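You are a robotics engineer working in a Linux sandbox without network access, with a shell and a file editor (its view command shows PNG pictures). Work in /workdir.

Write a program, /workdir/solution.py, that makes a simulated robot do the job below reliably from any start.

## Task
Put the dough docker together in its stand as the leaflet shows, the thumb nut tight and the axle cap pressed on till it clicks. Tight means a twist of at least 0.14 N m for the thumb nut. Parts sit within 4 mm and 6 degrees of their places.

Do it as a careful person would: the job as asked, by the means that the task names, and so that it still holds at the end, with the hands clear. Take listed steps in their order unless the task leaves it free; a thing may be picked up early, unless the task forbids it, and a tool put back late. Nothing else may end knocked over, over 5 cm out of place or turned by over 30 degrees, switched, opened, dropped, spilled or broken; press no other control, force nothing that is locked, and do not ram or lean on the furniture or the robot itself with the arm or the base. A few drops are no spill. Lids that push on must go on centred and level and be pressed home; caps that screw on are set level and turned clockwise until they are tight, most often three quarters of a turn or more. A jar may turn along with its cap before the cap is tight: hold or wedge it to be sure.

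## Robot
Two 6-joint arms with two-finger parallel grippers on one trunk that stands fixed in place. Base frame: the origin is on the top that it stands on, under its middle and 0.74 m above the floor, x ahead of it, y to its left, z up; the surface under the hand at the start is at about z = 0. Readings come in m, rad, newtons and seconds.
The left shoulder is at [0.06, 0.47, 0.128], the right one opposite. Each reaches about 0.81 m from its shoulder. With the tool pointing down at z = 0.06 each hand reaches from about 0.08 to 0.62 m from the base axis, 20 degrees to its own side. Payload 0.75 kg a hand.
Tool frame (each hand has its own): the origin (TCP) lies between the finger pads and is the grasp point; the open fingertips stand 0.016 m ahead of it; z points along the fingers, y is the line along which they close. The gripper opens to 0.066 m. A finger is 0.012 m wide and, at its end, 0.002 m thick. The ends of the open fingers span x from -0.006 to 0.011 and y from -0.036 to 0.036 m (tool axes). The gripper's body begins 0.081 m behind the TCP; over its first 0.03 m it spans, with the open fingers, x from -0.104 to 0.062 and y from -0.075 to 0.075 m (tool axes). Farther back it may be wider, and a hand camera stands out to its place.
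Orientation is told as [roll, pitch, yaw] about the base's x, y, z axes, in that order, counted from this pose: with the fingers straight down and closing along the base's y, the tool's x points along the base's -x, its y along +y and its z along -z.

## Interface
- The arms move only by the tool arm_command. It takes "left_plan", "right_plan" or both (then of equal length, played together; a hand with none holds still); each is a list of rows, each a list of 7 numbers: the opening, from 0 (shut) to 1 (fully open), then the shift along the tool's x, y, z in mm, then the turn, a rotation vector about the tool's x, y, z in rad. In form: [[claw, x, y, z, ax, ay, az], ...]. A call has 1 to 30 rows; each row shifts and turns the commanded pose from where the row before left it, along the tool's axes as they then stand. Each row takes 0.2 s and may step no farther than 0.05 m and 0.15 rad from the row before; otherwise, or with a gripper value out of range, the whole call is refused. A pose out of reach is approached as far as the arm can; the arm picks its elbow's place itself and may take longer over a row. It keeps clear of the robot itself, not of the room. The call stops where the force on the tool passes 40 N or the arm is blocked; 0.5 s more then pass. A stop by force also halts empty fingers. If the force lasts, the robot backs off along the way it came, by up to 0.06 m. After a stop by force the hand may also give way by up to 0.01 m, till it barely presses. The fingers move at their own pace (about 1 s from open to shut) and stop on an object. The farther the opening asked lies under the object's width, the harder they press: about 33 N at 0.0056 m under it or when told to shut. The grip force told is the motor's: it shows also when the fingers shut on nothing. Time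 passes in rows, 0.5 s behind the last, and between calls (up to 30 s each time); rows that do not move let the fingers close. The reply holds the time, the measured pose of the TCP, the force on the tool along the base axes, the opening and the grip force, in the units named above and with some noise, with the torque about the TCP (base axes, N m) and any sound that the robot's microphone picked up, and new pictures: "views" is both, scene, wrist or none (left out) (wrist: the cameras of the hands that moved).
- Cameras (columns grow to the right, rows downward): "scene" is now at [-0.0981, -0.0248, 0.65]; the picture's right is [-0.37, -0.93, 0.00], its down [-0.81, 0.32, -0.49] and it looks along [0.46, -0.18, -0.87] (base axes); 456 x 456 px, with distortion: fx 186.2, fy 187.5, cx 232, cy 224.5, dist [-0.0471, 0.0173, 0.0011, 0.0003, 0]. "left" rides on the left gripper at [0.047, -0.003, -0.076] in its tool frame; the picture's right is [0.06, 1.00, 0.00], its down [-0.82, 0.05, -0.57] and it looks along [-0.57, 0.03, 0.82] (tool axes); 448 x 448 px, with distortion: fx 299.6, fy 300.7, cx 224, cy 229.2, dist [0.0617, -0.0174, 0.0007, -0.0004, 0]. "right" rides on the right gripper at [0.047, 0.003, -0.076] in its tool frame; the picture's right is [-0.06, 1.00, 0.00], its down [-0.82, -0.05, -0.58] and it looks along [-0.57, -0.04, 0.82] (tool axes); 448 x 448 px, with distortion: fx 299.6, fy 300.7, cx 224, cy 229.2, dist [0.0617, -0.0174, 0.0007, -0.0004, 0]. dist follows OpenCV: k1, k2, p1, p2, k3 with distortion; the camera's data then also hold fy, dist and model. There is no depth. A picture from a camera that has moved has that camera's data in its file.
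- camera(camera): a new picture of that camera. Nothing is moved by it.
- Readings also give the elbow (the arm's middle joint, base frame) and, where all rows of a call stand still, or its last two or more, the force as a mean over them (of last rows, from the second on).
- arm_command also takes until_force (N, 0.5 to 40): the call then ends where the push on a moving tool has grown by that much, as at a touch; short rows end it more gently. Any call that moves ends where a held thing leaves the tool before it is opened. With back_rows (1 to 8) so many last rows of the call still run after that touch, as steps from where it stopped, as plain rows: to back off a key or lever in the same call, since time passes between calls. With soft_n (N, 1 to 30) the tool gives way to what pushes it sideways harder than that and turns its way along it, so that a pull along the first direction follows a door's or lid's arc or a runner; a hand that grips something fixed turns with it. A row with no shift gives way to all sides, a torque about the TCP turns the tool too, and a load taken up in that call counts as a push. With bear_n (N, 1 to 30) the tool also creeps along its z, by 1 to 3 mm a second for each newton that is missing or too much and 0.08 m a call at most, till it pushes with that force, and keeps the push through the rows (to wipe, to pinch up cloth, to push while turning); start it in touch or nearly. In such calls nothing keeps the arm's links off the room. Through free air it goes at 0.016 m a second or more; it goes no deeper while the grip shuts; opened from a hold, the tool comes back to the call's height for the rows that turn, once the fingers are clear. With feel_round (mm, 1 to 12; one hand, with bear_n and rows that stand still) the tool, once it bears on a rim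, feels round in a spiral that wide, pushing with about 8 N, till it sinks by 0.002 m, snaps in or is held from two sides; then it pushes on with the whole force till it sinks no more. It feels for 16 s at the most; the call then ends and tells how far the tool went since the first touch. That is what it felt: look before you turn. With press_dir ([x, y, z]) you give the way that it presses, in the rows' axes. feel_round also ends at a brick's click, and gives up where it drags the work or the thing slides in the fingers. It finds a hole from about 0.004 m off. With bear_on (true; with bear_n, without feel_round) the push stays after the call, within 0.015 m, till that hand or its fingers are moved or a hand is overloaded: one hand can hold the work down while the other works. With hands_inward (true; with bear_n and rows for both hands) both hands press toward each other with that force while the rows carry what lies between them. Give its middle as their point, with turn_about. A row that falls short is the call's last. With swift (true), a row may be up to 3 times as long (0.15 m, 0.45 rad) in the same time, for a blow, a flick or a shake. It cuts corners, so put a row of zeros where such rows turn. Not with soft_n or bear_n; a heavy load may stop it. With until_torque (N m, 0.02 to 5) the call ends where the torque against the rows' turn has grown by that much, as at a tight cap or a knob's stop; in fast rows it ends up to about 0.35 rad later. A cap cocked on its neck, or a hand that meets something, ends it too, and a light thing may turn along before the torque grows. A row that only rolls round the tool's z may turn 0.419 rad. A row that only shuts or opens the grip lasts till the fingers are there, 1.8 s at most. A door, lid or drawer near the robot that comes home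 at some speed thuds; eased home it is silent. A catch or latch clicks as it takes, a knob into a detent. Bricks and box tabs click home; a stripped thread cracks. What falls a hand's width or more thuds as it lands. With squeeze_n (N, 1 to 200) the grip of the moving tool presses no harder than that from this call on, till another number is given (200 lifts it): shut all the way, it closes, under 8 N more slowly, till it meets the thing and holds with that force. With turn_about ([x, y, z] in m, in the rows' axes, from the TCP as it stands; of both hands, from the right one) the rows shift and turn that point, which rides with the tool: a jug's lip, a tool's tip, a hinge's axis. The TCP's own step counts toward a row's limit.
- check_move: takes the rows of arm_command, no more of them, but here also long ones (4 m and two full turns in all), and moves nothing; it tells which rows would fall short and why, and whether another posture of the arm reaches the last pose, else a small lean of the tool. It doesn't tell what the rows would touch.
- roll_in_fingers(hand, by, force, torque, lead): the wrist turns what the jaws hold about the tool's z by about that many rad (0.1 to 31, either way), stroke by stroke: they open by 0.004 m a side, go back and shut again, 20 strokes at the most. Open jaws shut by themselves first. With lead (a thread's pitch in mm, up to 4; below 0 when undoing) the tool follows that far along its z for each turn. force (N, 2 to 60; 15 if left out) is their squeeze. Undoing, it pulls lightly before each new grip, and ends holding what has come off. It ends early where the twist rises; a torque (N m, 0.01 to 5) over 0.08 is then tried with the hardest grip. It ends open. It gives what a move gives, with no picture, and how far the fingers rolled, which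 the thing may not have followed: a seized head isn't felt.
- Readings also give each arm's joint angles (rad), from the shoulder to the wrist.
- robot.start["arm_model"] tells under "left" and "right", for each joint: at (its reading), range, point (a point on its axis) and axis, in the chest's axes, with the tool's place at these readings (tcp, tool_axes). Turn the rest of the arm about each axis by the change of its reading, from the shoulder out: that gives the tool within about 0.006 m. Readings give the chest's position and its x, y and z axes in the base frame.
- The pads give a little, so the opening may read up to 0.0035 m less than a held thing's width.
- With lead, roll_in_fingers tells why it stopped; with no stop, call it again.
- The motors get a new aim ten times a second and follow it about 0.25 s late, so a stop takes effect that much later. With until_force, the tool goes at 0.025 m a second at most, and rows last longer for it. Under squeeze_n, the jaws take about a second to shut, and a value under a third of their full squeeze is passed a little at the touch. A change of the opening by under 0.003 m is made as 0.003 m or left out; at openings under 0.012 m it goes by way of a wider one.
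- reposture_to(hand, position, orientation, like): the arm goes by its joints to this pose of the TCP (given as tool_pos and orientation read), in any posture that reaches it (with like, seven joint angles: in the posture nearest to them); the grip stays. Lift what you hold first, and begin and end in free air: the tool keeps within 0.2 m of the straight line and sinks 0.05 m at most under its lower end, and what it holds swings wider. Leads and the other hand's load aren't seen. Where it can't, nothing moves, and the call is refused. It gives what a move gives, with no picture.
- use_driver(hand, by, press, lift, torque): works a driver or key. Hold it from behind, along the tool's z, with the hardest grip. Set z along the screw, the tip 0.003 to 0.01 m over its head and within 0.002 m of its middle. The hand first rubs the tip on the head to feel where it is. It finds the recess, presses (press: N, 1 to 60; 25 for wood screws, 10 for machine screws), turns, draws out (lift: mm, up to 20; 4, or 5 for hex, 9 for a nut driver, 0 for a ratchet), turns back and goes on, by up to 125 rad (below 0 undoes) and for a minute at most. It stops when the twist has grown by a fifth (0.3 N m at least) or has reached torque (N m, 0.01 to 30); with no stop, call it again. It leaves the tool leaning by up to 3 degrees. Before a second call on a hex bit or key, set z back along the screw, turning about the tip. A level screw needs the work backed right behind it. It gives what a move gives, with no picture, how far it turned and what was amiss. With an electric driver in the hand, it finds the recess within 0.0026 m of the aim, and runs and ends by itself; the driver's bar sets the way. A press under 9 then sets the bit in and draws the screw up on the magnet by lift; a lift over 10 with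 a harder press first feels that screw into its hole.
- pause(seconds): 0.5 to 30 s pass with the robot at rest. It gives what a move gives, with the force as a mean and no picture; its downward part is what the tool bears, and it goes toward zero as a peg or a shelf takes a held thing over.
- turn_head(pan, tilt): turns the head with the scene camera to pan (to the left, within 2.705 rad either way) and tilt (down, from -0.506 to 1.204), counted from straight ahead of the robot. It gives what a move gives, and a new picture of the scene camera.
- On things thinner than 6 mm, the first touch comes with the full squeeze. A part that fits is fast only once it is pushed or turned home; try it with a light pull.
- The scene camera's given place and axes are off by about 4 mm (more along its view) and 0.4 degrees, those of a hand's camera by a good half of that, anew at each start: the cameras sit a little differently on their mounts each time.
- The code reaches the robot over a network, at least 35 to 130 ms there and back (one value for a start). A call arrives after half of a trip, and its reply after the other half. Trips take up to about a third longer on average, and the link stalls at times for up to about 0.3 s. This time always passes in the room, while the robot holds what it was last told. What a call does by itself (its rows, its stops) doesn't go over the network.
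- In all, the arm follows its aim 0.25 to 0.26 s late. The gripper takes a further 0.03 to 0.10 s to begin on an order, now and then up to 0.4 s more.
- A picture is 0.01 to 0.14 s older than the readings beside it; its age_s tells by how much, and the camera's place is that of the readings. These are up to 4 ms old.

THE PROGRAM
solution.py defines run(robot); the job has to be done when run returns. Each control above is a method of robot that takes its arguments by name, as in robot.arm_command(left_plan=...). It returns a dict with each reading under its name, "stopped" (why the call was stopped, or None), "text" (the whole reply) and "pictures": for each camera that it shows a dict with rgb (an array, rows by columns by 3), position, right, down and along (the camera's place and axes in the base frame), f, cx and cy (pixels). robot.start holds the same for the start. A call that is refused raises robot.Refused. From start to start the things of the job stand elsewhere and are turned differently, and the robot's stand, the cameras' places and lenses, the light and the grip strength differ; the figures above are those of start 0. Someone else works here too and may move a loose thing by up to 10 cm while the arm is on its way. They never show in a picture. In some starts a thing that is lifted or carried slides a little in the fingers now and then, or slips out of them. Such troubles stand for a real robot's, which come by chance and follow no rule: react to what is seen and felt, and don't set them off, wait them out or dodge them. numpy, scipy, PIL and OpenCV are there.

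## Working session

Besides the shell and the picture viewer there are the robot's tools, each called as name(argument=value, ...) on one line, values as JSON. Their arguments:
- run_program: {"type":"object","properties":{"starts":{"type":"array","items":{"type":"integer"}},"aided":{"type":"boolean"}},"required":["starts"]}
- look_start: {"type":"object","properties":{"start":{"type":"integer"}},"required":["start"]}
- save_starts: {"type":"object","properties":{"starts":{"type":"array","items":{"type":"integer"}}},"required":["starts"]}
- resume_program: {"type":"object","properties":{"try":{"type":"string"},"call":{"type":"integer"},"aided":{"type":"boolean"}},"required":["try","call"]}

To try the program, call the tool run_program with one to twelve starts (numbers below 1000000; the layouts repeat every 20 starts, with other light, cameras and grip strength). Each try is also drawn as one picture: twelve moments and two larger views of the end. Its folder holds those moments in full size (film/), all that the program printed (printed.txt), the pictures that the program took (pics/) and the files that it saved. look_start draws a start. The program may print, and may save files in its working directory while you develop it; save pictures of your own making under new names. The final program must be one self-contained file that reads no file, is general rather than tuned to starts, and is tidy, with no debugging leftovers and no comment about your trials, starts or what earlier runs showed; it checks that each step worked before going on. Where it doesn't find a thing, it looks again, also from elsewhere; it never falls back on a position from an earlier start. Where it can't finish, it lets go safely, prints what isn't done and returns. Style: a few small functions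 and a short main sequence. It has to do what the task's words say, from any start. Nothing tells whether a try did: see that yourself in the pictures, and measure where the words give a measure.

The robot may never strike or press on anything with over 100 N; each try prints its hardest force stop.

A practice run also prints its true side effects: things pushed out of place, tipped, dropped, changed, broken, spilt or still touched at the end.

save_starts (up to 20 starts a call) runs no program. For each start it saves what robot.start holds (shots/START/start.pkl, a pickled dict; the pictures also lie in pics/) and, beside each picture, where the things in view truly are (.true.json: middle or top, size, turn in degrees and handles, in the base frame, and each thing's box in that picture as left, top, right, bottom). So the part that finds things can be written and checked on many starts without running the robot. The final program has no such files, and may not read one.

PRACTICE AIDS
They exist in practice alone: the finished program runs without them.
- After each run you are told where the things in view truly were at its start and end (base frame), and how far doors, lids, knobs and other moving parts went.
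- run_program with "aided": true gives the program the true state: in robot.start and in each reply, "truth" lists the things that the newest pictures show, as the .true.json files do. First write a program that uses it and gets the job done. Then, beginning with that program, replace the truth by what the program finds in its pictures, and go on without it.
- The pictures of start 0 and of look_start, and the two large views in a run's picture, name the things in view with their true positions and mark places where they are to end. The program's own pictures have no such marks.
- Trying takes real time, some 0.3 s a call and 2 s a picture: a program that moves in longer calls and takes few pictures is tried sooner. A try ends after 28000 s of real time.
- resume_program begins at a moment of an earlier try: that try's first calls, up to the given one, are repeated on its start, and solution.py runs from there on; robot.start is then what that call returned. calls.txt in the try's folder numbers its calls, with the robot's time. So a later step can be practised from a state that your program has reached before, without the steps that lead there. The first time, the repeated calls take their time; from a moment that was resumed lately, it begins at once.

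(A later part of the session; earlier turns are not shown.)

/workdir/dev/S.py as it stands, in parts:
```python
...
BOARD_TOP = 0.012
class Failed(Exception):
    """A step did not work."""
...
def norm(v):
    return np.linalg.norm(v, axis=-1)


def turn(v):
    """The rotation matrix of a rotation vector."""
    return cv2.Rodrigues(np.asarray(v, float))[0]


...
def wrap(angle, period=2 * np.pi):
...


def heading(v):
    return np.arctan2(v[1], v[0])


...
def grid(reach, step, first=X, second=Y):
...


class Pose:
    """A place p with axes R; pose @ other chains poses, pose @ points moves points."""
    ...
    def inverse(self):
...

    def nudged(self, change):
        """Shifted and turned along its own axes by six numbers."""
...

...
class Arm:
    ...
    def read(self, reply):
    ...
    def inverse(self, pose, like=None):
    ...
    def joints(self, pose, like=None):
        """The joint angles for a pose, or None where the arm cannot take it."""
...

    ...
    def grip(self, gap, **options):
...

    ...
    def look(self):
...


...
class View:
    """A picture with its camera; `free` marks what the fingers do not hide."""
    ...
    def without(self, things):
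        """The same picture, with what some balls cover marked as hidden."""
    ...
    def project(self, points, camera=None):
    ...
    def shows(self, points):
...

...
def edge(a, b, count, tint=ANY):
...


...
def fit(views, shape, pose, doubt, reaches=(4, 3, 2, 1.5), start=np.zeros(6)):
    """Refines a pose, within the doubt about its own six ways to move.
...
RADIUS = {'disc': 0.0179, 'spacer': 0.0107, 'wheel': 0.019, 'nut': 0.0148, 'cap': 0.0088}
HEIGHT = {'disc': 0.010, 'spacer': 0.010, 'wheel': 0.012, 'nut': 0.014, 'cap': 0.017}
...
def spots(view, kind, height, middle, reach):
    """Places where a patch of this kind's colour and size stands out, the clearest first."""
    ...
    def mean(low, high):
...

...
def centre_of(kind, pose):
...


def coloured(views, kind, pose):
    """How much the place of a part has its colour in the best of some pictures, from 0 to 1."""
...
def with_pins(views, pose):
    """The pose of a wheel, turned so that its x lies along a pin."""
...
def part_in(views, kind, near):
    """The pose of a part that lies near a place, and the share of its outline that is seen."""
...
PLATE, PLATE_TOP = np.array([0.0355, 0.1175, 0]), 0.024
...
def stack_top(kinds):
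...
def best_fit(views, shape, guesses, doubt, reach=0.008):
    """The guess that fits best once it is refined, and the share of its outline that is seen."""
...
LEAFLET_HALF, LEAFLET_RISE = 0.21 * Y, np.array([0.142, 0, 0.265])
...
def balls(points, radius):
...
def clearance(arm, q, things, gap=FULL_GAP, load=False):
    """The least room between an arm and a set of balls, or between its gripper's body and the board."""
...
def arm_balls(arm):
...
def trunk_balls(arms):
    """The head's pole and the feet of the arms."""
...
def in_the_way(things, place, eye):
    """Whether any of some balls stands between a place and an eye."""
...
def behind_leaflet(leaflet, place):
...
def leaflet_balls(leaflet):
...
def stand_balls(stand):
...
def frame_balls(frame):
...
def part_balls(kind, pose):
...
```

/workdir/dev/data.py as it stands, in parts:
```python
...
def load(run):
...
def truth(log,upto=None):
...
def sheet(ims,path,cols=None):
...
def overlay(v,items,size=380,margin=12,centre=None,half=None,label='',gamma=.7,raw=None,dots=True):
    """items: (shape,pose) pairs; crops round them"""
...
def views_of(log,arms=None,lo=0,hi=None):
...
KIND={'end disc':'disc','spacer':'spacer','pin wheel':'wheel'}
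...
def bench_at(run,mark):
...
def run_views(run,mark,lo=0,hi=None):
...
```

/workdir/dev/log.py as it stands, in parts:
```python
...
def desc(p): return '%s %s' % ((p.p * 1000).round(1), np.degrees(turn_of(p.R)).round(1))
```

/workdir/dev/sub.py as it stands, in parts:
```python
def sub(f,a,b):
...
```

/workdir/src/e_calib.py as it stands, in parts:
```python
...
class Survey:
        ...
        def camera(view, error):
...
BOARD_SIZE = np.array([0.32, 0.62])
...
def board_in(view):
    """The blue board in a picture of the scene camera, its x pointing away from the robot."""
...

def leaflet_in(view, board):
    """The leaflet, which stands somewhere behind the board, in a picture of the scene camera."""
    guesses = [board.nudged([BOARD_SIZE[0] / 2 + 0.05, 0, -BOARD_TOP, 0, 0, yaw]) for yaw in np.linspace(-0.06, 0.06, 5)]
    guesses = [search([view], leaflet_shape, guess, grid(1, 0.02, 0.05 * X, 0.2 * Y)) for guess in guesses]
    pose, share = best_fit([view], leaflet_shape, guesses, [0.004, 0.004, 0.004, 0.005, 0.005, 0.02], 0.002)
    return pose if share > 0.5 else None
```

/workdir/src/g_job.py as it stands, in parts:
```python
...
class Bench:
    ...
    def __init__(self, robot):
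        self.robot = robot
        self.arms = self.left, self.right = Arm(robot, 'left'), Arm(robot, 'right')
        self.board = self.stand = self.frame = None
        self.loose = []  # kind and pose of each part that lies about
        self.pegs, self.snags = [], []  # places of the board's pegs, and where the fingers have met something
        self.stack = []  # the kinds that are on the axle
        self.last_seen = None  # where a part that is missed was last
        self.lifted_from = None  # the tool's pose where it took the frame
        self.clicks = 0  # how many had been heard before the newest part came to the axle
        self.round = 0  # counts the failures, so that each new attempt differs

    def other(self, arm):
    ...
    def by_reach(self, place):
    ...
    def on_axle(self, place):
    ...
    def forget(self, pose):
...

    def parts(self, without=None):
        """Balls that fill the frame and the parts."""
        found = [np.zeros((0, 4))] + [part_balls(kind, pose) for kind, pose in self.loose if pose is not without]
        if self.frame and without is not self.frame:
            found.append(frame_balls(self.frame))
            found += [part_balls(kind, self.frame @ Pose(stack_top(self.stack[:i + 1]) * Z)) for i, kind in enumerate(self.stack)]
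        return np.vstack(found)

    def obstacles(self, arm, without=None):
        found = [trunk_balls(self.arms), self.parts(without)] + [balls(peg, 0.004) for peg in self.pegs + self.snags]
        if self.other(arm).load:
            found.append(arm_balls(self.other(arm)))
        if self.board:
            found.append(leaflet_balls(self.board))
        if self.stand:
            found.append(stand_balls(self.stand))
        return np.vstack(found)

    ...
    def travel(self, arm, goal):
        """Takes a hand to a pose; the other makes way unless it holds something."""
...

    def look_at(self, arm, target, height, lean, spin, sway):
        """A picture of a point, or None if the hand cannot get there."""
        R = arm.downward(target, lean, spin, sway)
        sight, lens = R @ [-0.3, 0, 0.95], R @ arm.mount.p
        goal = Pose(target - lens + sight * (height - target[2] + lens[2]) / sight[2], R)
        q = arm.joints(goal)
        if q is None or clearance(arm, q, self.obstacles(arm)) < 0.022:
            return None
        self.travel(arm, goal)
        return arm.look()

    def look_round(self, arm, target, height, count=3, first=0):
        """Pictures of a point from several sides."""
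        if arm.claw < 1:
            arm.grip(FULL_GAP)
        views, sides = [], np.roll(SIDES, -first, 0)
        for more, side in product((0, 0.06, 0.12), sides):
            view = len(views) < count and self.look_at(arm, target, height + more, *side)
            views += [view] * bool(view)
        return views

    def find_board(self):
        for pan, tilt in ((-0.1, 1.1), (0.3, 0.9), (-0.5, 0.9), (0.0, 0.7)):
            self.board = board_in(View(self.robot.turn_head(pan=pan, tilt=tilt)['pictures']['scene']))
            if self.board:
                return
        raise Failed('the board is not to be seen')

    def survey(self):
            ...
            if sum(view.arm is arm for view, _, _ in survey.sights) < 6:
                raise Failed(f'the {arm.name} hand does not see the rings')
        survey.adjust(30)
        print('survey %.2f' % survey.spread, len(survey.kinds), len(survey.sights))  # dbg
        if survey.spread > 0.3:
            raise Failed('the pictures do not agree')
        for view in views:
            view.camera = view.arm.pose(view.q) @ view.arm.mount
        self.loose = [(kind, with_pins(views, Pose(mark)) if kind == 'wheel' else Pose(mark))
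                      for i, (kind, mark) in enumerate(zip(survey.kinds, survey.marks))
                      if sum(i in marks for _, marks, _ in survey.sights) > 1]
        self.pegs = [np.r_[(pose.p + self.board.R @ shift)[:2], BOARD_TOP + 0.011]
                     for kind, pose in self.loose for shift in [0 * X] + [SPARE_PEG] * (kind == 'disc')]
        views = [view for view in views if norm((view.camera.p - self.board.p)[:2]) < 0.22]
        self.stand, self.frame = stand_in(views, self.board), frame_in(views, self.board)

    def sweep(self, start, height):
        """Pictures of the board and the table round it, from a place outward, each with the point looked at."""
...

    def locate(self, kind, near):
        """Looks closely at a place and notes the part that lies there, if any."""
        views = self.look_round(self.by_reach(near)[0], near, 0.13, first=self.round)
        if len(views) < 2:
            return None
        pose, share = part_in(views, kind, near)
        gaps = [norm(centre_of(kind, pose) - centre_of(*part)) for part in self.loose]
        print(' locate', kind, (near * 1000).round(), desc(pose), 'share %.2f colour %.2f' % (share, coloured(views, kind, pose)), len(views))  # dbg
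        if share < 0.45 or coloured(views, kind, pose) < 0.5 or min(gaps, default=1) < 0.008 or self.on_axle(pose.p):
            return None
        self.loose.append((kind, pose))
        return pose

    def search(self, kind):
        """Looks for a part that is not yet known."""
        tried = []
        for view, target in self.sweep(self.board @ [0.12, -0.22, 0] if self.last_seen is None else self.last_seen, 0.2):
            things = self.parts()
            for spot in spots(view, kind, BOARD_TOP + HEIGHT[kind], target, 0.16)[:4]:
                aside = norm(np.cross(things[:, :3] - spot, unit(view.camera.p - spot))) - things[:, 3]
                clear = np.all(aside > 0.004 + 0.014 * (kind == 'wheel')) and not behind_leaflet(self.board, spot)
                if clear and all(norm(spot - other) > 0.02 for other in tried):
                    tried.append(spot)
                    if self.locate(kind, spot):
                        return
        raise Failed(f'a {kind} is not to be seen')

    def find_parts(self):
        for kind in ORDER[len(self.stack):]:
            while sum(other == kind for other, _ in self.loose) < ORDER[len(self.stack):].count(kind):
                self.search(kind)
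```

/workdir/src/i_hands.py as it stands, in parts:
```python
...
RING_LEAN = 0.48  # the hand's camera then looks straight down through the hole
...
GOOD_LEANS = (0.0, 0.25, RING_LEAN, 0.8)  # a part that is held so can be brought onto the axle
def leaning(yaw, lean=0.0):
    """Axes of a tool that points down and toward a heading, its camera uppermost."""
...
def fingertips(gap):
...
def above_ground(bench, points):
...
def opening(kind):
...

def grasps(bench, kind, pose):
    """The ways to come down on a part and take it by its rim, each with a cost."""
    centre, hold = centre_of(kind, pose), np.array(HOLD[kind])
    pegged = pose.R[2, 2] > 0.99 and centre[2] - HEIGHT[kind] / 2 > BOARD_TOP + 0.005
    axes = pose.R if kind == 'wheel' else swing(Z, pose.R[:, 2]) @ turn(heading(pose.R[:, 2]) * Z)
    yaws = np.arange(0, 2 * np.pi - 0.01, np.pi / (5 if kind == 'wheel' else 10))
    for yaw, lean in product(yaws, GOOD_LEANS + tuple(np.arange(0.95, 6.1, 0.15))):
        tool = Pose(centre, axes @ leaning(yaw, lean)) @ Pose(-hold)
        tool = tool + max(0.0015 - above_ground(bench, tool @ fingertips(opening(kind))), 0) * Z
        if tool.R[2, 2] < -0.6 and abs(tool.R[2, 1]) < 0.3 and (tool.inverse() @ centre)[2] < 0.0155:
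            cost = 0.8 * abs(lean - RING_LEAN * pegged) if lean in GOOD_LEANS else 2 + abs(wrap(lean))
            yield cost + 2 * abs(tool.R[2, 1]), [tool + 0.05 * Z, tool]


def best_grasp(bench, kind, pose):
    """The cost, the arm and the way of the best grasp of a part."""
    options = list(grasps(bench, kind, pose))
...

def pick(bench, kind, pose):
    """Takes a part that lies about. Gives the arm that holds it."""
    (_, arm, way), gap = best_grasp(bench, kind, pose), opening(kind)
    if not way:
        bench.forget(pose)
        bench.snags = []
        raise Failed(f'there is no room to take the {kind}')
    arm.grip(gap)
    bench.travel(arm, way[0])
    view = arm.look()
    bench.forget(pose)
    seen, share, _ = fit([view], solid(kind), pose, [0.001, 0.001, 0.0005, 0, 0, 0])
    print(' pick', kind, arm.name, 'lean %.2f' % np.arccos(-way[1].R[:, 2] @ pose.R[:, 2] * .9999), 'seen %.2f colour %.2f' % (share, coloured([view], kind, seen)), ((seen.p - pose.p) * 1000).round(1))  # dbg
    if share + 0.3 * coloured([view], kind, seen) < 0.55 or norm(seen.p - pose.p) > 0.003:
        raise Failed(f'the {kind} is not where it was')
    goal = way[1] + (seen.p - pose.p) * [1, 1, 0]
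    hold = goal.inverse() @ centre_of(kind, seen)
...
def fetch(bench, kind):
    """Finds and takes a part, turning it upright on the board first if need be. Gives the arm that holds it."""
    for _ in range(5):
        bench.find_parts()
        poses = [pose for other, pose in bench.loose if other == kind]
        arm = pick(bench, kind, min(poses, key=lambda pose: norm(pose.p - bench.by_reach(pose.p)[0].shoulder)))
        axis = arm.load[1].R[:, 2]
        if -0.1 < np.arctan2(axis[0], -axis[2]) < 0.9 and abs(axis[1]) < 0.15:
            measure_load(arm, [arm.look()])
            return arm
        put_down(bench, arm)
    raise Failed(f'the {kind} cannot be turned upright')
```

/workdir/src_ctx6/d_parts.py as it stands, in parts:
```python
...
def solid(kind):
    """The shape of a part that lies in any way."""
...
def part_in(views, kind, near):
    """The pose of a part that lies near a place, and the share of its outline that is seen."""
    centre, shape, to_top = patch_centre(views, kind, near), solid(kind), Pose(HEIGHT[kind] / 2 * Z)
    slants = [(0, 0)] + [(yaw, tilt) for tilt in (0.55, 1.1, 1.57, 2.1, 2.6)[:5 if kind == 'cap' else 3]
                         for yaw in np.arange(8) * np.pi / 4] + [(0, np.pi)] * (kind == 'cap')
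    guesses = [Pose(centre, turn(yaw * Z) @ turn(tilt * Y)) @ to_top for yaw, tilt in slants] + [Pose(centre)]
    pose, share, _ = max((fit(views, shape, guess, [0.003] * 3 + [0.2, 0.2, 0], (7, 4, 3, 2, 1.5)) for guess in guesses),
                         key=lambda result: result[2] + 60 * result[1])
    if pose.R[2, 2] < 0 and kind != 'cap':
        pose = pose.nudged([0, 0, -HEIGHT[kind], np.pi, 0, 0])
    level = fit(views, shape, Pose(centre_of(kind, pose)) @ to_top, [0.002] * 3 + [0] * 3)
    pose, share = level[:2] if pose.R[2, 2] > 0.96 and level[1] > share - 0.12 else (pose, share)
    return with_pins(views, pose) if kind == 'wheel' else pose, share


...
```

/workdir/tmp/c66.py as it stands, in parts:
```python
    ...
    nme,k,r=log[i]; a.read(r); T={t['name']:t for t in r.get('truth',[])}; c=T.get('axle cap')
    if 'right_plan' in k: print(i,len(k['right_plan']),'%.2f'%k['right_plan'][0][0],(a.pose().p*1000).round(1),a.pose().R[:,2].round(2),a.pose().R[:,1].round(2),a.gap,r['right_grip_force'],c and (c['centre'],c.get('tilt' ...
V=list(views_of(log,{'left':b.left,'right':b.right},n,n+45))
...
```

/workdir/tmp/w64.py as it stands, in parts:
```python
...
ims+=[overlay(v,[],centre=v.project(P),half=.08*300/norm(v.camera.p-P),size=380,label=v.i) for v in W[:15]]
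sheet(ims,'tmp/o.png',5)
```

```bash
cd /workdir; cat > tmp/ed.py <<'E'
import sys; sys.path.insert(0,'dev')
from sub import sub
s=open('/workdir/src/e_calib.py').read(); a=s.index('def leaflet_in')
s=s[:a]+'''def leaflet_in(view, board):
    """The leaflet, which stands somewhere behind the board, in a picture of the scene camera."""
    seen = fit([view], board_shape, board, [0.004] * 3 + [0.005, 0.005, 0.02])[0]
    guesses = [seen.nudged([BOARD_SIZE[0] / 2 + 0.05, 0, -0.0055, 0, 0, yaw]) for yaw in np.linspace(-0.06, 0.06, 5)]
    guesses = [search([view], leaflet_shape, guess, grid(1, 0.02, 0.05 * X, 0.2 * Y)) for guess in guesses]
    return board @ seen.inverse() @ best_fit([view], leaflet_shape, guesses, [0.004, 0.004, 0.001, 0.002, 0.002, 0.02], 0.002)[0]
'''
open('/workdir/src/e_calib.py','w').write(s)
sub('src/g_job.py','self.board = self.stand = self.frame = None','self.board = self.leaflet = self.stand = self.frame = None')
sub('src/g_job.py','''        if self.board:
            found.append(leaflet_balls(self.board))''','''        if self.leaflet:
            found.append(leaflet_balls(self.leaflet))''')
sub('src/g_job.py','''            self.board = board_in(View(self.robot.turn_head(pan=pan, tilt=tilt)['pictures']['scene']))
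            if self.board:
                return
''','''            view = View(self.robot.turn_head(pan=pan, tilt=tilt)['pictures']['scene'])
            self.board = board_in(view)
            if self.board:
                self.leaflet = leaflet_in(view, self.board)
                return
''')
sub('src/g_job.py','''        self.loose = [(kind, with_pins(''','''        board = best_fit(views, board_shape, [self.board], [0.004, 0.004, 0, 0, 0, 0.02], 0.024)[0]
        self.board, self.leaflet = board, board @ self.board.inverse() @ self.leaflet
        self.loose = [(kind, with_pins(''')
E
python3 tmp/ed.py; dev/mk.sh dev/log.py dev/full.py; cat > tmp/lf.py <<'E'
import sys; sys.path.insert(0,'dev')
from data import *
for run in sys.argv[1:]:
    run=run.split('/')[-1]
    try: log,b,n=bench_at(run,'survey')
    except Exception: continue
    TT=truth(log); lf=[t for t in TT if 'leaflet' in t['name']]; tb=[t for t in TT if 'board' in t['name']]
    r=[r for nme,k,r in log if nme=='turn_head']
    if not (r and lf and tb): continue
    v=View(r[0]['pictures']['scene']); lf,tb=lf[0],tb[0]
    board=board_in(v); L=leaflet_in(v,board)
    V=list(views_of(log,{'left':b.left,'right':b.right},0,n+1))
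    R=[np.array(t['centre']) for t in truth(log,n) if t['name'] in KIND]; off=np.mean([min((p.p-r for r in R),key=norm) for k,p in b.loose],0)*[1,1,0]
    b2=best_fit(V,board_shape,[board],[0.004, 0.004, 0, 0, 0, 0.02], 0.024)[0]; L=b2@board.inverse()@L
    L0=Pose(np.r_[lf['centre'][:2],0],turn(np.radians(lf['yaw']+90)*Z))@Pose([-.0965,0,0])
    print(run,'board',((b2.p-tb['centre']-off)*1000).round(0),'leaflet',((L.p-L0.p-off)*1000).round(1),(np.degrees(heading(L.R[:,0]))-lf['yaw']-90).round(1))
E
python3 tmp/lf.py runs/026* runs/025* runs/024* runs/018* runs/019*
```

```text
1846 solution.py
026_start61 board [ 1. -1. -2.] leaflet [-0.3 -1.8  7.4] -0.1
026_start62 board [ 1. -1. -2.] leaflet [1.4 1.6 7.3] 0.4
026_start63 board [ 1. -0. -2.] leaflet [-1.5 -0.5  7. ] -0.2
026_start64 board [ 0. -0. -2.] leaflet [1.8 1.3 7.4] -0.8
026_start65 board [ 1. -1. -2.] leaflet [ 0.7 -1.1  7.2] -0.3
026_start66 board [ 0. -1. -2.] leaflet [-0.6 -0.   7.3] -0.5
026_start67 board [ 1.  0. -2.] leaflet [0.2 0.2 7.2] -0.6
026_start68 board [ 1. -2. -2.] leaflet [ 1.  -3.8  7. ] 0.1
026_start69 board [ 1.  0. -2.] leaflet [0.7 0.  7.1] -0.3
026_start70 board [ 1.  1. -2.] leaflet [0.7 0.4 7.3] -0.7
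026_start71 board [ 1. -0. -2.] leaflet [0.1 0.5 7.2] -0.1
026_start73 board [ 1. -1. -2.] leaflet [-0.1 -2.   7. ] -0.2
025_start40 board [ 1. -1. -2.] leaflet [-0.   1.4  7.4] -0.0
025_start43 board [ 1. -1. -2.] leaflet [-0.1 -2.5  6.9] -0.4
025_start46 board [ 0.  0. -2.] leaflet [-0.7 -0.1  7.2] -0.5
025_start49 board [ 1. -1. -2.] leaflet [ 1.3 -2.6  6.7] 0.0
025_start50 board [ 1. -2. -2.] leaflet [-1.2 -3.6  7.1] -1.2
025_start52 board [ 0.  0. -2.] leaflet [-1.3  2.6  7.1] 0.2
025_start54 board [ 0.  0. -2.] leaflet [-1.5  2.   6.8] 0.1
025_start56 board [ 1. -1. -2.] leaflet [ 1.4 -1.1  7.6] 0.3Traceback (most recent call last):
  File "/workdir/tmp/lf.py", line 13, in <module>
    R=[np.array(t['centre']) for t in truth(log,n) if t['name'] in KIND]; off=np.mean([min((p.p-r for r in R),key=norm) for k,p in b.loose],0)*[1,1,0]
                                                                                       ~~~^^^^^^^^^^^^^^^^^^^^^^^^^^^^^
  File "/workdir/tmp/lf.py", line 13, in <genexpr>
    R=[np.array(t['centre']) for t in truth(log,n) if t['name'] in KIND]; off=np.mean([min((p.p-r for r in R),key=norm) for k,p in b.loose],0)*[1,1,0]
                                                                                            ^^^
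AttributeError: 'numpy.ndarray' object has no attribute 'p'
```

```bash
cd /workdir; cat > tmp/ed.py <<'E'
import sys; sys.path.insert(0,'dev')
from sub import sub
sub('src/g_job.py','''    def parts(self, without=None):
        """Balls that fill the frame and the parts."""
        found = [np.zeros((0, 4))] + [part_balls(kind, pose) for kind, pose in self.loose if pose is not without]
        if self.frame and without is not self.frame:
            found.append(frame_balls(self.frame))
            found += [part_balls(kind, self.frame @ Pose(stack_top(self.stack[:i + 1]) * Z)) for i, kind in enumerate(self.stack)]
        return np.vstack(found)

    def obstacles(self, arm, without=None):
        found = [trunk_balls(self.arms), self.parts(without)] + [balls(peg, 0.004) for peg in self.pegs + self.snags]
        if self.other(arm).load:
            found.append(arm_balls(self.other(arm)))
''','''    def stacked(self):
        return [(kind, self.frame @ Pose(stack_top(self.stack[:i + 1]) * Z)) for i, kind in enumerate(self.stack)]

    def screens(self):
        """Balls round the known things that may hide a part or be taken for one."""
        found = [balls(centre_of(kind, pose), RADIUS[kind] + 0.002) for kind, pose in self.loose + self.stacked()]
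        found += [trunk_balls(self.arms)] + ([frame_balls(self.frame)] if self.frame else [])
        if self.stand:
            stand = stand_balls(self.stand)
            found.append(stand[stand[:, 2] > PLATE_TOP])
        return np.vstack(found) + [0, 0, 0, 0.002]

    def obstacles(self, arm, without=None):
        found = [trunk_balls(self.arms)] + [balls(peg, 0.004) for peg in self.pegs + self.snags]
        found += [part_balls(kind, pose) for kind, pose in self.loose if pose is not without]
        if self.frame and without is not self.frame:
            found += [frame_balls(self.frame)] + [part_balls(*part) for part in self.stacked()]
        if self.other(arm).load:
            found.append(arm_balls(self.other(arm)))
''')
sub('src/g_job.py','''    def look_at(self, arm, target, height, lean, spin, sway):
        """A picture of a point, or None if the hand cannot get there."""''','''    def look_at(self, arm, target, height, lean, spin, sway, screens=np.zeros((0, 4))):
        """A picture of a point, or None if the hand cannot get there or one of some balls would hide the point."""''')
sub('src/g_job.py','''        if q is None or clearance(arm, q, self.obstacles(arm)) < 0.022:
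            return None
        self.travel(arm, goal)
        return arm.look()

    def look_round(self, arm, target, height, count=3, first=0):''','''        if q is None or in_the_way(screens, target, goal.p + lens) or clearance(arm, q, self.obstacles(arm)) < 0.022:
            return None
        self.travel(arm, goal)
        return arm.look().without(screens)

    def look_round(self, arm, target, height, count=3, first=0, **options):''')
sub('src/g_job.py','self.look_at(arm, target, height + more, *side)','self.look_at(arm, target, height + more, *side, **options)')
s=open('/workdir/src/g_job.py').read(); a=s.index('    def locate(self'); b=s.index('    def find_parts')
s=s[:a]+'''    def locate(self, kind, near):
        """Looks closely at a place and notes the part that lies there, if any."""
        views = []
        for arm in self.by_reach(near):
            views += self.look_round(arm, near, 0.13, 3 - len(views), self.round, screens=self.screens()) if len(views) < 2 else []
        if len(views) < 2:
            return None
        pose, share = part_in(views, kind, near)
        centre = centre_of(kind, pose)
        print(' locate', kind, (near * 1000).round(), desc(pose), 'share %.2f colour %.2f' % (share, coloured(views, kind, pose)), len(views))  # dbg
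        known = self.on_axle(centre) or any(norm(centre - centre_of(*part)) < 0.008 for part in self.loose)
        if share < 0.45 or coloured(views, kind, pose) < 0.5 or known or behind_leaflet(self.leaflet, centre):
            return None
        self.loose.append((kind, pose))
        return pose

    def search(self, kind):
        """Looks for a part that is not yet known."""
        tried = []
        for view, target in self.sweep(self.board @ [0.12, -0.22, 0] if self.last_seen is None else self.last_seen, 0.2):
            view = view.without(self.screens())
            for spot in spots(view, kind, BOARD_TOP + HEIGHT[kind], target, 0.16)[:6]:
                if not behind_leaflet(self.leaflet, spot) and all(norm(spot - other) > 0.012 for other in tried):
                    if part_in([view], kind, spot)[1] > 0.4:
                        tried.append(spot)
                        if self.locate(kind, spot):
                            return
        raise Failed(f'a {kind} is not to be seen')

'''+s[b:]
open('/workdir/src/g_job.py','w').write(s)
E
python3 tmp/ed.py; dev/mk.sh dev/log.py dev/full.py; grep -n "\.parts(" src/*.py; cat >> dev/data.py <<'E'
_bench_at=bench_at
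def bench_at(run,mark):
    log,b,n=_bench_at(run,mark)
    if not hasattr(b,'leaflet'):
        v=View([r for nme,k,r in log if nme=='turn_head'][0]['pictures']['scene']); board=board_in(v); L=leaflet_in(v,board)
        m=load(run)[1][0]['survey'][0]; q=[a.q for a in b.arms]; V=list(views_of(log,{'left':b.left,'right':b.right},0,m+1))
        b.board=best_fit(V,board_shape,[board],[0.004, 0.004, 0, 0, 0, 0.02], 0.024)[0]; b.leaflet=b.board@board.inverse()@L
        for a in b.arms: a.read(log[n][2])
    return log,b,n
E
cat > tmp/sr.py <<'E'
import sys; sys.path.insert(0,'dev')
from data import *
for run,mark,kind,lo,hi,P in (('026_start62','ring1','wheel',160,420,(.154,.155,.028)),('026_start71','ring3','wheel',255,520,(.23,.159,.028)),('026_start64','ring2','spacer',208,296,(.266,-.163,.023))):
    log,b,V=run_views(run,mark,lo,hi)
    now=[np.array(t['centre']) for t in truth(log[lo:hi]) if KIND.get(t['name'])==kind]
    b.loose=[(k,p) for k,p in b.loose if k!=kind or min(norm((p.p-c)[:2]) for c in now)<.012]
    print(run,len(b.loose),len(V)); good=[];bad=[];t0=time.time()
    for v in V[::2 if kind=='wheel' else 1]:
        w=v.without(b.screens()); d=v.camera.R[:,2]; target=v.tool.p+ (v.tool.R@[-.3,0,.95])*(.02-v.tool.p[2])/(v.tool.R@[-.3,0,.95])[2]
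        S_=[s for s in spots(w,kind,BOARD_TOP+HEIGHT[kind],target,.16)[:6] if not behind_leaflet(b.leaflet,s)]
        sees=bool(w.shows(np.array([P]))[0]) and np.abs(target-P)[:2].max()<.16; hit=False
        for s in S_:
            p,share=part_in([w],kind,s); ok=norm((s-P)[:2])<.025; hit|=ok
            (good if ok else bad).append((v.i,round(float(share),2),(s[:2]*1000).round().astype(int).tolist()))
        if sees and not hit: good.append((v.i,'no spot'))
    print(' good',good); print(' bad',len(bad),sorted(bad,key=lambda x:-x[1])[:10],round(time.time()-t0))
E
python3 tmp/sr.py
```

```text
1855 solution.py
026_start62 11 120
 good [(160, 0.5, [157, 151]), (166, 0.83, [163, 155]), (170, 0.84, [162, 154]), (174, 0.59, [162, 154]), (377, 0.55, [158, 155])]
 bad 191 [(317, 0.94, [206, 8]), (283, 0.71, [192, -184]), (261, 0.7, [422, -84]), (210, 0.68, [158, 11]), (166, 0.65, [195, 29]), (257, 0.65, [430, -60]), (160, 0.62, [195, -131]), (334, 0.6, [425, -115]), (377, 0.57, [158, -29]), (291, 0.53, [232, -374])] 28
026_start71 9 115
 good [(265, 0.9, [228, 159]), (269, 0.89, [225, 158]), (273, 0.67, [239, 174]), (277, 0.97, [223, 158]), (451, 0.94, [224, 159]), (455, 0.48, [231, 164])]
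 bad 172 [(391, 0.83, [149, 26]), (367, 0.77, [186, -183]), (395, 0.77, [419, -107]), (281, 0.75, [436, 133]), (342, 0.71, [187, -183]), (310, 0.69, [439, -14]), (354, 0.69, [144, -136]), (354, 0.68, [186, -180]), (512, 0.68, [182, -134]), (259, 0.65, [183, -142])] 26
026_start64 10 33
 good [(209, 0.93, [266, -164]), (211, 0.91, [266, -165]), (216, 0.41, [265, -163]), (218, 0.61, [266, -162]), (220, 0.47, [266, -165]), (223, 0.71, [268, -161]), (233, 1.0, [272, -160]), (235, 0.97, [267, -162]), (239, 0.84, [265, -162]), (241, 1.0, [270, -161]), (243, 0.93, [267, -163]), (265, 1.0, [265, -166]), (291, 0.42, [265, -165]), (293, 0.95, [264, -165])]
 bad 46 [(214, 1.0, [214, -241]), (225, 1.0, [204, -100]), (233, 1.0, [134, -106]), (249, 1.0, [9, 70]), (249, 1.0, [-91, 36]), (253, 1.0, [3, 60]), (258, 1.0, [111, 73]), (263, 1.0, [-134, 140]), (243, 0.94, [207, -77]), (235, 0.93, [209, -60])] 8
```

```bash
cd /workdir; cat > tmp/ed.py <<'E'
import sys; sys.path.insert(0,'dev')
from sub import sub
sub('src/d_parts.py','''    pose, share, _ = max((fit(views, shape, guess, [0.003] * 3''','''    pose, share, count = max((fit(views, shape, guess, [0.003] * 3''')
sub('src/d_parts.py','''                         key=lambda result: result[2] + 60 * result[1])''','''                             key=lambda result: result[2] + 60 * result[1])
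    part_in.count = count  # dbg''')
E
python3 tmp/ed.py; dev/mk.sh dev/log.py dev/full.py; sed -i 's/(v.i,round(float(share),2),(s/(v.i,round(float(share),2),int(S.part_in.count),round(float(coloured([w],kind,p)),1),(s/; s/key=lambda x:-x\[1\])\[:10\]/key=lambda x:-x[1]*x[2])[:12]/' tmp/sr.py; python3 tmp/sr.py
```

```text
1856 solution.py
026_start62 11 120
 good [(160, 0.5, 28, 1.0, [157, 151]), (166, 0.83, 44, 1.0, [163, 155]), (170, 0.84, 51, 1.0, [162, 154]), (174, 0.59, 33, 0.9, [162, 154]), (377, 0.55, 27, 0.9, [158, 155])]
 bad 191 [(334, 0.6, 44, 0.8, [425, -115]), (371, 0.53, 42, 0.9, [428, -235]), (218, 0.52, 33, 1.0, [160, 22]), (166, 0.65, 26, 0.5, [195, 29]), (257, 0.65, 26, 1.0, [430, -60]), (160, 0.46, 36, 1.0, [191, -97]), (170, 0.47, 35, 0.6, [204, 30]), (377, 0.45, 36, 1.0, [192, 23]), (166, 0.47, 34, 0.5, [159, 27]), (317, 0.94, 17, 0.8, [206, 8]), (160, 0.62, 25, 1.0, [195, -131]), (317, 0.53, 29, 1.0, [160, 18])] 30
026_start71 9 115
 good [(265, 0.9, 47, 1.0, [228, 159]), (269, 0.89, 58, 1.0, [225, 158]), (273, 0.67, 28, 0.5, [239, 174]), (277, 0.97, 33, 0.8, [223, 158]), (451, 0.94, 68, 1.0, [224, 159]), (455, 0.48, 24, 0.5, [231, 164])]
 bad 172 [(445, 0.64, 41, 1.0, [182, 19]), (483, 0.54, 43, 0.9, [-159, 149]), (281, 0.75, 30, 1.0, [436, 133]), (277, 0.53, 42, 1.0, [445, 138]), (379, 0.58, 38, 0.8, [147, 22]), (445, 0.55, 39, 1.0, [182, -141]), (342, 0.52, 41, 0.8, [147, 25]), (445, 0.52, 40, 1.0, [144, -39]), (489, 0.52, 39, 0.2, [146, 25]), (338, 0.56, 36, 1.0, [61, 13]), (387, 0.53, 36, 1.0, [151, 24]), (395, 0.77, 24, 1.0, [419, -107])] 26
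026_start64 10 33
 good [(209, 0.93, 74, 1.0, [266, -164]), (211, 0.91, 73, 1.0, [266, -165]), (216, 0.41, 18, 1.0, [265, -163]), (218, 0.61, 39, 1.0, [266, -162]), (220, 0.47, 31, 1.0, [266, -165]), (223, 0.71, 10, 0.0, [268, -161]), (233, 1.0, 40, 0.9, [272, -160]), (235, 0.97, 39, 0.9, [267, -162]), (239, 0.84, 67, 1.0, [265, -162]), (241, 1.0, 40, 0.9, [270, -161]), (243, 0.93, 37, 0.9, [267, -163]), (265, 1.0, 2, 0.0, [265, -166]), (291, 0.42, 34, 1.0, [265, -165]), (293, 0.95, 60, 1.0, [264, -165])]
 bad 46 [(237, 0.64, 51, 0.2, [457, -175]), (293, 0.57, 40, 0.9, [220, -35]), (225, 1.0, 15, 0.0, [204, -100]), (245, 0.53, 27, 0.0, [-27, -53]), (243, 0.94, 15, 0.0, [207, -77]), (291, 0.44, 31, 0.9, [239, -115]), (265, 0.41, 33, 1.0, [97, -372]), (235, 0.93, 14, 0.0, [209, -60]), (265, 0.4, 32, 1.0, [147, -422]), (241, 0.93, 13, 0.0, [206, -81]), (291, 0.45, 26, 1.0, [239, -161]), (263, 0.68, 17, 0.3, [104, 74])] 8
```

```bash
cd /workdir; cat > tmp/ed.py <<'E'
import sys; sys.path.insert(0,'dev')
from sub import sub
sub('src/d_parts.py','''    part_in.count = count  # dbg
''','')
sub('src/d_parts.py','''    pose, share = level[:2] if pose.R[2, 2] > 0.96 and level[1] > share - 0.12 else (pose, share)
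    return with_pins(views, pose) if kind == 'wheel' else pose, share
''','''    pose, share, count = level if pose.R[2, 2] > 0.96 and level[1] > share - 0.12 else (pose, share, count)
    return with_pins(views, pose) if kind == 'wheel' else pose, min(share, count / (40 * len(views))) * (coloured(views, kind, pose) > 0.5)
''')
sub('src/d_parts.py','"""The pose of a part that lies near a place, and the share of its outline that is seen."""','"""The pose of a part that lies near a place, and the share of its outline that is seen (none if the colour is wrong)."""')
sub('src/g_job.py','if share < 0.45 or coloured(views, kind, pose) < 0.5 or known or','if share < 0.45 or known or')
sub('src/g_job.py','[1] > 0.4:','[1] > max(0.6 - 0.05 * self.round, 0.4):')
sub('src/i_hands.py','''def pick(bench, kind, pose):
    """Takes a part that lies about. Gives the arm that holds it."""
    (_, arm, way), gap = best_grasp(bench, kind, pose), opening(kind)
    if not way:
        bench.forget(pose)
        bench.snags = []
        raise Failed(f'there is no room to take the {kind}')
    arm.grip(gap)
''','''def choose(bench, kind):
    """The pose of a part to take, with the arm and the way. Parts that are off their pegs come first."""
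    poses = [pose for other, pose in bench.loose if other == kind]
    for pose in sorted(poses, key=lambda pose: on_peg(kind, pose) + norm(pose.p - bench.by_reach(pose.p)[0].shoulder)):
        _, arm, way = best_grasp(bench, kind, pose)
        if way:
            return pose, arm, way
    bench.forget(pose)
    bench.snags = []
    raise Failed(f'there is no room to take the {kind}')


def pick(bench, kind):
    """Takes a part that lies about. Gives the arm that holds it."""
    (pose, arm, way), gap = choose(bench, kind), opening(kind)
    arm.grip(gap)
''')
sub('src/i_hands.py','''        poses = [pose for other, pose in bench.loose if other == kind]
        arm = pick(bench, kind, min(poses, key=lambda pose: norm(pose.p - bench.by_reach(pose.p)[0].shoulder)))
''','''        arm = pick(bench, kind)
''')
sub('src/i_hands.py','''    pegged = pose.R[2, 2] > 0.99 and centre[2] - HEIGHT[kind] / 2 > BOARD_TOP + 0.005
''','')
sub('src/i_hands.py','RING_LEAN * pegged','RING_LEAN * on_peg(kind, pose)')
sub('src/i_hands.py','''def grasps(bench, kind, pose):''','''def on_peg(kind, pose):
    return pose.R[2, 2] > 0.99 and pose.p[2] - HEIGHT[kind] > BOARD_TOP + 0.005


def grasps(bench, kind, pose):''')
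E
python3 tmp/ed.py; dev/mk.sh dev/log.py dev/full.py; cat > tmp/sr2.py <<'E'
import sys; sys.path.insert(0,'dev')
from data import *
ims=[]
for run,mark,kind,ids,P in (('026_start62','ring1','wheel',(166,170,174),(.154,.155,.028)),('026_start62','ring1','wheel',(397,401,389),(.154,.155,.028)),('026_start71','ring3','wheel',(451,453,474),(.23,.159,.028)),('026_start64','ring2','spacer',(239,218,220),(.266,-.163,.023))):
    log,b,V=run_views(run,mark,min(ids),max(ids)+1); V=[v for v in V if v.i in ids]
    now=[np.array(t['centre']) for t in truth(log[min(ids)-3:max(ids)+200]) if KIND.get(t['name'])==kind]
    b.loose=[(k,p) for k,p in b.loose if k!=kind or min(norm((p.p-c)[:2]) for c in now)<.012]
    W=[v.without(b.screens()) for v in V]
    p,s=part_in(W,kind,np.array(P)+[.005,-.003,0]); print(run,centre_of(kind,p),np.degrees(np.arccos(p.R[2,2])).round(),s)
    b.loose.append((kind,p)); t0=time.time()
    try:
        pose,arm,way=choose(b,kind); print(' chosen',pose is p,arm.name,desc(way[1]),'lean',np.arccos(-way[1].R[:,2]@pose.R[:,2]).round(2),round(time.time()-t0,1))
    except Failed as e: print(e)
    pins=lambda eye:np.vstack([edge(.02*turn(a*Z)[:,0]-.005*Z,.028*turn(a*Z)[:,0]-.005*Z,3) for a in np.arange(10)*np.pi/5])
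    ims+=[overlay(v,[(solid(kind),p)]+[(pins,p)]*(kind=='wheel'),size=310,label=v.i) for v in W]
sheet(ims,'tmp/o.png',6)
for run in ('026_start66','026_start70','026_start63'):
    log,b,n=bench_at(run,'ring12'); k,p=b.loose[0]
    cost,arm,way=best_grasp(b,k,p); print(run,(b.leaflet.inverse()@centre_of(k,p)).round(3),behind_leaflet(b.leaflet,centre_of(k,p)),round(cost,2),way and desc(way[1]),way and (way[1].inverse()@p).R[:,2].round(2))
E
python3 tmp/sr2.py
```

```text
1865 solution.py
026_start62 [0.1594 0.1531 0.0258] 45.0 0.5786516853932584
 chosen True left [161.3 157.2  38.5] [114.2  98.8 -56.5] lean 0.0 0.1
026_start62 [0.1567 0.1561 0.0278] 22.0 0.358974358974359
 chosen True left [155.7 153.7  33.7] [-127.2 -109.5  -29.1] lean 0.0 0.1
026_start71 [0.2251 0.1596 0.0285] 33.0 0.8811881188118812
 chosen True left [224.  161.3  38.6] [115.1 111.7  -7.5] lean 0.25 0.1
026_start64 [ 0.2658 -0.1636  0.0245] 37.0 0.7772727272727272
 chosen True right [ 269.4 -162.4   36. ] [163.2 -19.  -53.7] lean 0.0 0.1
026_start66 [ 0.    -0.219  0.001] False 10.56 [ 444.4 -277.5   18.7] [-145.9  -74.3  -35.7] [-0.53  0.59  0.6 ]
026_start70 [-0.009 -0.168  0.001] False inf None None
026_start63 [ 0.028 -0.265  0.001] False 7.48 [ 513.5 -372.8   20.9] [ -9.6 144.2   3.1] [ 0.81  0.   -0.58]
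```

View /workdir/tmp/o.png

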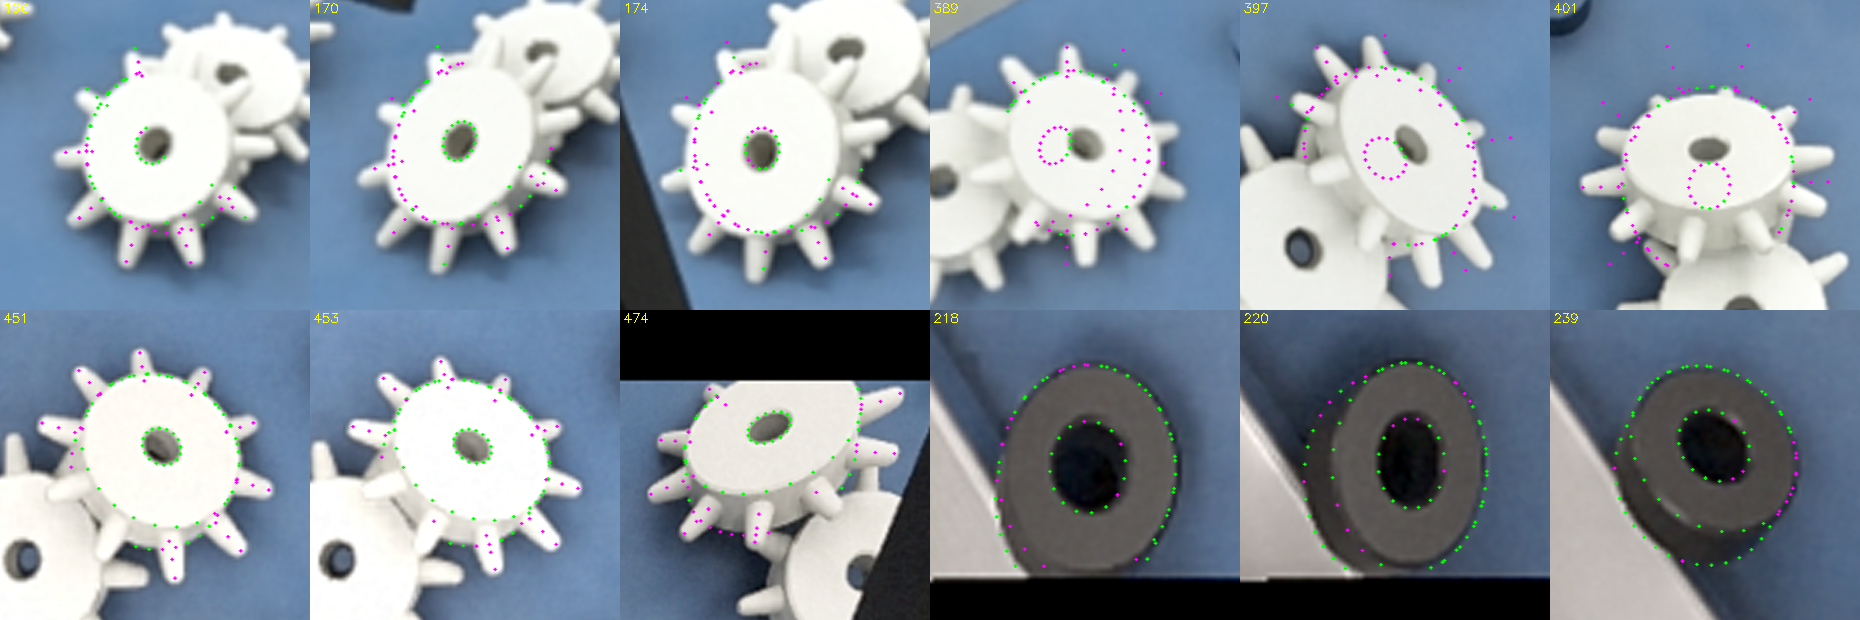

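```bash
cd /workdir; cat > tmp/c70.py <<'E'
import sys; sys.path.insert(0,'dev')
from data import *
for run in ('026_start70','026_start66'):
    log,b,n=bench_at(run,'ring12'); k,p=b.loose[0]; a=b.right
    print((b.leaflet.inverse()@p).R[:,2].round(2))
    L=leaflet_balls(b.leaflet); out=[]
    for cost,poses in grasps(b,k,p):
        q=a.joints(poses[1])
        if q is not None:
            t=b.leaflet.inverse()@poses[1]
            out.append((round(clearance(a,q,L,opening(k))*1000,1),round(cost,2),(t.p*1000).round(1),t.R[:,2].round(2),t.R[:,0].round(2)))
    for o in sorted(out,key=lambda o:-o[0])[:5]: print(o)
    for i in range(n,n+16):
        nme,kk,r=log[i]; a.read(r)
        if kk.get('right_plan',[[1]])[0][0]==0: t=b.leaflet.inverse()@a.pose(); print('used',(t.p*1000).round(1),t.R[:,2].round(2),t.R[:,0].round(2),a.gap,clearance(a,a.q,L,opening(k))); break
log,b,V=run_views('026_start70','ring12',45,70); k,p=b.loose[0]; P=centre_of(k,p); W=[v for v in V if v.shows(P[None])[0] and norm(v.camera.p-P)<.25][:5]
foot=lambda eye:edge(LEAFLET_HALF,-LEAFLET_HALF,200)
sheet([overlay(v,[(foot,b.leaflet),(solid('cap'),p)],centre=v.project(P),half=50,size=460,label=v.i) for v in W],'tmp/o.png',4)
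E
python3 tmp/c70.py
```

```text
[ 0.35  0.18 -0.92]
(np.float64(1.8), np.float64(5.4), array([ -18.2, -169.6,   13. ]), array([ 0.54,  0.14, -0.83]), array([ 0.84, -0.22,  0.5 ]))
(np.float64(0.7), np.float64(5.55), array([ -16.7, -170.1,   13.9]), array([ 0.41,  0.17, -0.9 ]), array([ 0.91, -0.2 ,  0.37]))
(np.float64(0.2), np.float64(5.33), array([ -16.7, -171.2,   12.1]), array([ 0.41,  0.19, -0.89]), array([0.9 , 0.11, 0.43]))
(np.float64(0.2), np.float64(5.18), array([ -18.2, -171.3,   11.1]), array([ 0.54,  0.2 , -0.82]), array([0.83, 0.08, 0.56]))
(np.float64(-0.0), np.float64(5.29), array([ -15.1, -171. ,   12.7]), array([ 0.27,  0.17, -0.95]), array([0.95, 0.14, 0.29]))
used [ -15.7 -171.4   14.1] [ 0.68  0.21 -0.7 ] [-0.71 -0.04 -0.7 ] 0.0165 -0.00023425471801558615
[ 0.37 -0.5  -0.78]
(np.float64(-8.1), np.float64(5.47), array([  -7.4, -210.8,   11.2]), array([ 0.41, -0.52, -0.75]), array([ 0.67, -0.38,  0.64]))
(np.float64(-9.1), np.float64(4.27), array([   2.2, -228.5,   12. ]), array([-0.07,  0.59, -0.8 ]), array([-0.41,  0.72,  0.56]))
(np.float64(-9.5), np.float64(5.29), array([  -5.1, -212. ,   15. ]), array([ 0.53, -0.58, -0.62]), array([-0.58,  0.28, -0.76]))
(np.float64(-10.2), np.float64(5.08), array([  -6.5, -210. ,    8.9]), array([ 0.4 , -0.54, -0.74]), array([ 0.44, -0.6 ,  0.67]))
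(np.float64(-10.8), np.float64(3.55), array([   5.1, -225.5,   11.9]), array([-0.47,  0.64, -0.61]), array([ 0.36, -0.49, -0.79]))
used [  -4.3 -222.4   12.1] [ 0.21  0.15 -0.97] [0.78 0.57 0.26] 0.0207 0.0013558227251752233
```

View /workdir/tmp/o.png

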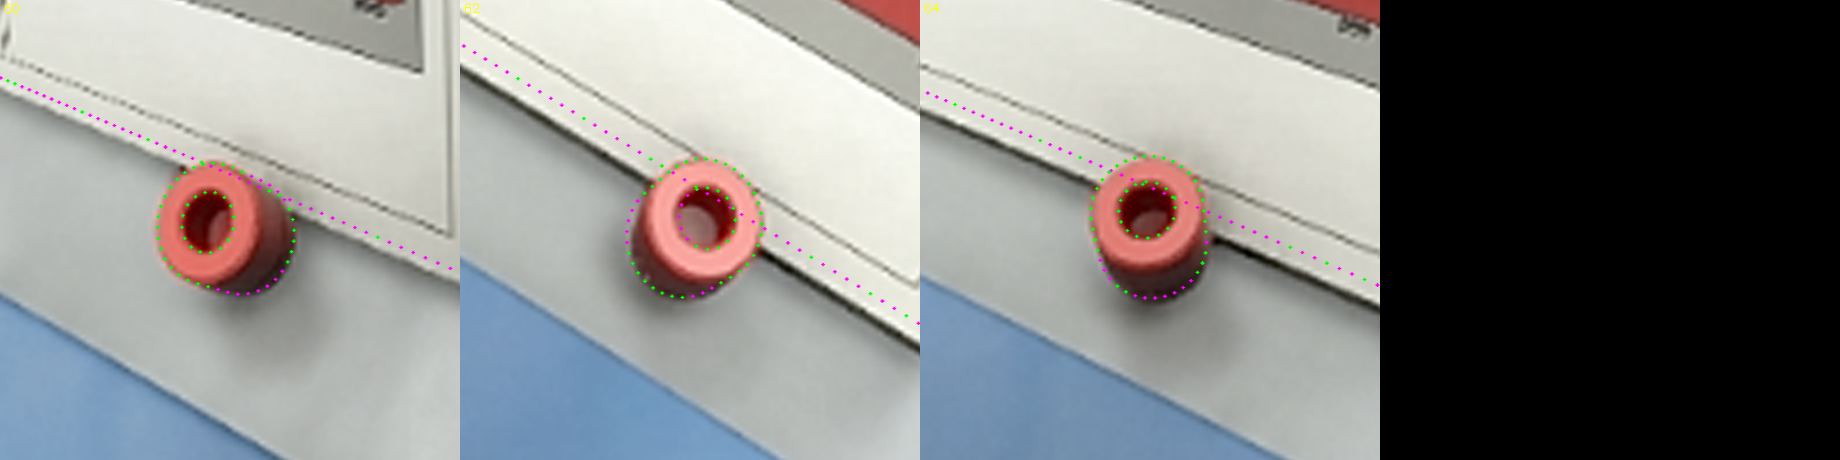

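```bash
cd /workdir; cat > tmp/ed.py <<'E'
import sys; sys.path.insert(0,'dev')
from sub import sub
sub('src/i_hands.py','''    for yaw, lean in product(yaws, GOOD_LEANS + tuple(np.arange(0.95, 6.1, 0.15))):
        tool = Pose(centre, axes @ leaning(yaw, lean)) @ Pose(-hold)
        tool = tool + max(0.0015 - above_ground(bench, tool @ fingertips(opening(kind))), 0) * Z
        if tool.R[2, 2] < -0.6 and abs(tool.R[2, 1]) < 0.3 and (tool.inverse() @ centre)[2] < 0.0155:
            cost = 0.8 * abs(lean - RING_LEAN * on_peg(kind, pose)) if lean in GOOD_LEANS else 2 + abs(wrap(lean))
            yield cost + 2 * abs(tool.R[2, 1]), [tool + 0.05 * Z, tool]
''','''    for yaw, lean in product(yaws, GOOD_LEANS + tuple(np.arange(0.95, 6.1, 0.15))):
        R = axes @ leaning(yaw, lean)
        cost = 0.8 * abs(lean - RING_LEAN * on_peg(kind, pose)) if lean in GOOD_LEANS else 2 + abs(wrap(lean))
        for aside in (0, 0.003, -0.003)[:3 if kind == 'cap' else 1]:
            if R[2, 2] < -0.6 and abs(R[2, 1]) < 0.3:
                tool = Pose(centre, R) @ Pose(aside * X - hold)
                tool = tool + max(0.0015 - above_ground(bench, tool @ fingertips(opening(kind))), 0) * Z
                if (tool.inverse() @ centre)[2] < 0.0155:
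                    yield cost + 2 * abs(R[2, 1]) + 170 * abs(aside), [tool + 0.05 * Z, tool]
''')
s=open('/workdir/src/d_parts.py').read(); a=s.index("    guesses = [Pose(centre, turn(yaw * Z) @ turn(tilt * Y)) @ to_top"); b=s.index("    if pose.R[2, 2] < 0 and kind != 'cap':")
s=s[:a]+'''    fits = []
    for _ in range(2):
        guesses = [Pose(centre, turn(yaw * Z) @ turn(tilt * Y)) @ to_top for yaw, tilt in slants] + [Pose(centre)]
        fits += [fit(views, shape, guess, [0.003] * 3 + [0.2, 0.2, 0], (7, 4, 3, 2, 1.5)) for guess in guesses]
        pose, share, count = max(fits, key=lambda result: result[2] + 60 * result[1])
        centre = centre_of(kind, pose)
'''+s[b:]
open('/workdir/src/d_parts.py','w').write(s)
E
python3 tmp/ed.py; dev/mk.sh dev/log.py dev/full.py; python3 tmp/sr2.py
```

```text
1871 solution.py
026_start62 [0.1592 0.1558 0.0268] 35.0 0.8089887640449438
 chosen True left [160.6 159.1  38.4] [116.9 107.9 -44.5] lean nan 0.1
026_start62 [0.1581 0.1577 0.0287] 33.0 0.8160377358490566
 chosen True left [159.5 160.7  38.7] [117.1 110.4 -43. ] lean 0.0 0.1
026_start71 [0.2251 0.1596 0.0285] 33.0 0.8811881188118812
 chosen True left [224.  161.3  38.6] [115.1 111.7  -7.5] lean 0.25 0.1
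026_start64 [ 0.2658 -0.1636  0.0244] 36.0 0.7782805429864253
 chosen True right [ 269.3 -162.4   36. ] [163.8 -19.9 -52.7] lean nan 0.1
026_start66 [ 0.    -0.219  0.001] False 10.43 [ 442.8 -279.6   17.3] [-145.9  -74.3  -35.7] [-0.53  0.59  0.6 ]
026_start70 [-0.009 -0.168  0.001] False 10.12 [ 436.4 -221.5   21.9] [-166.3   11.8   -9.1] [0.24 0.   0.97]
026_start63 [ 0.028 -0.265  0.001] False 7.48 [ 513.5 -372.8   20.9] [ -9.6 144.2   3.1] [ 0.81  0.   -0.58]/workdir/tmp/sr2.py:12: RuntimeWarning: invalid value encountered in arccos
  pose,arm,way=choose(b,kind); print(' chosen',pose is p,arm.name,desc(way[1]),'lean',np.arccos(-way[1].R[:,2]@pose.R[:,2]).round(2),round(time.time()-t0,1))
```

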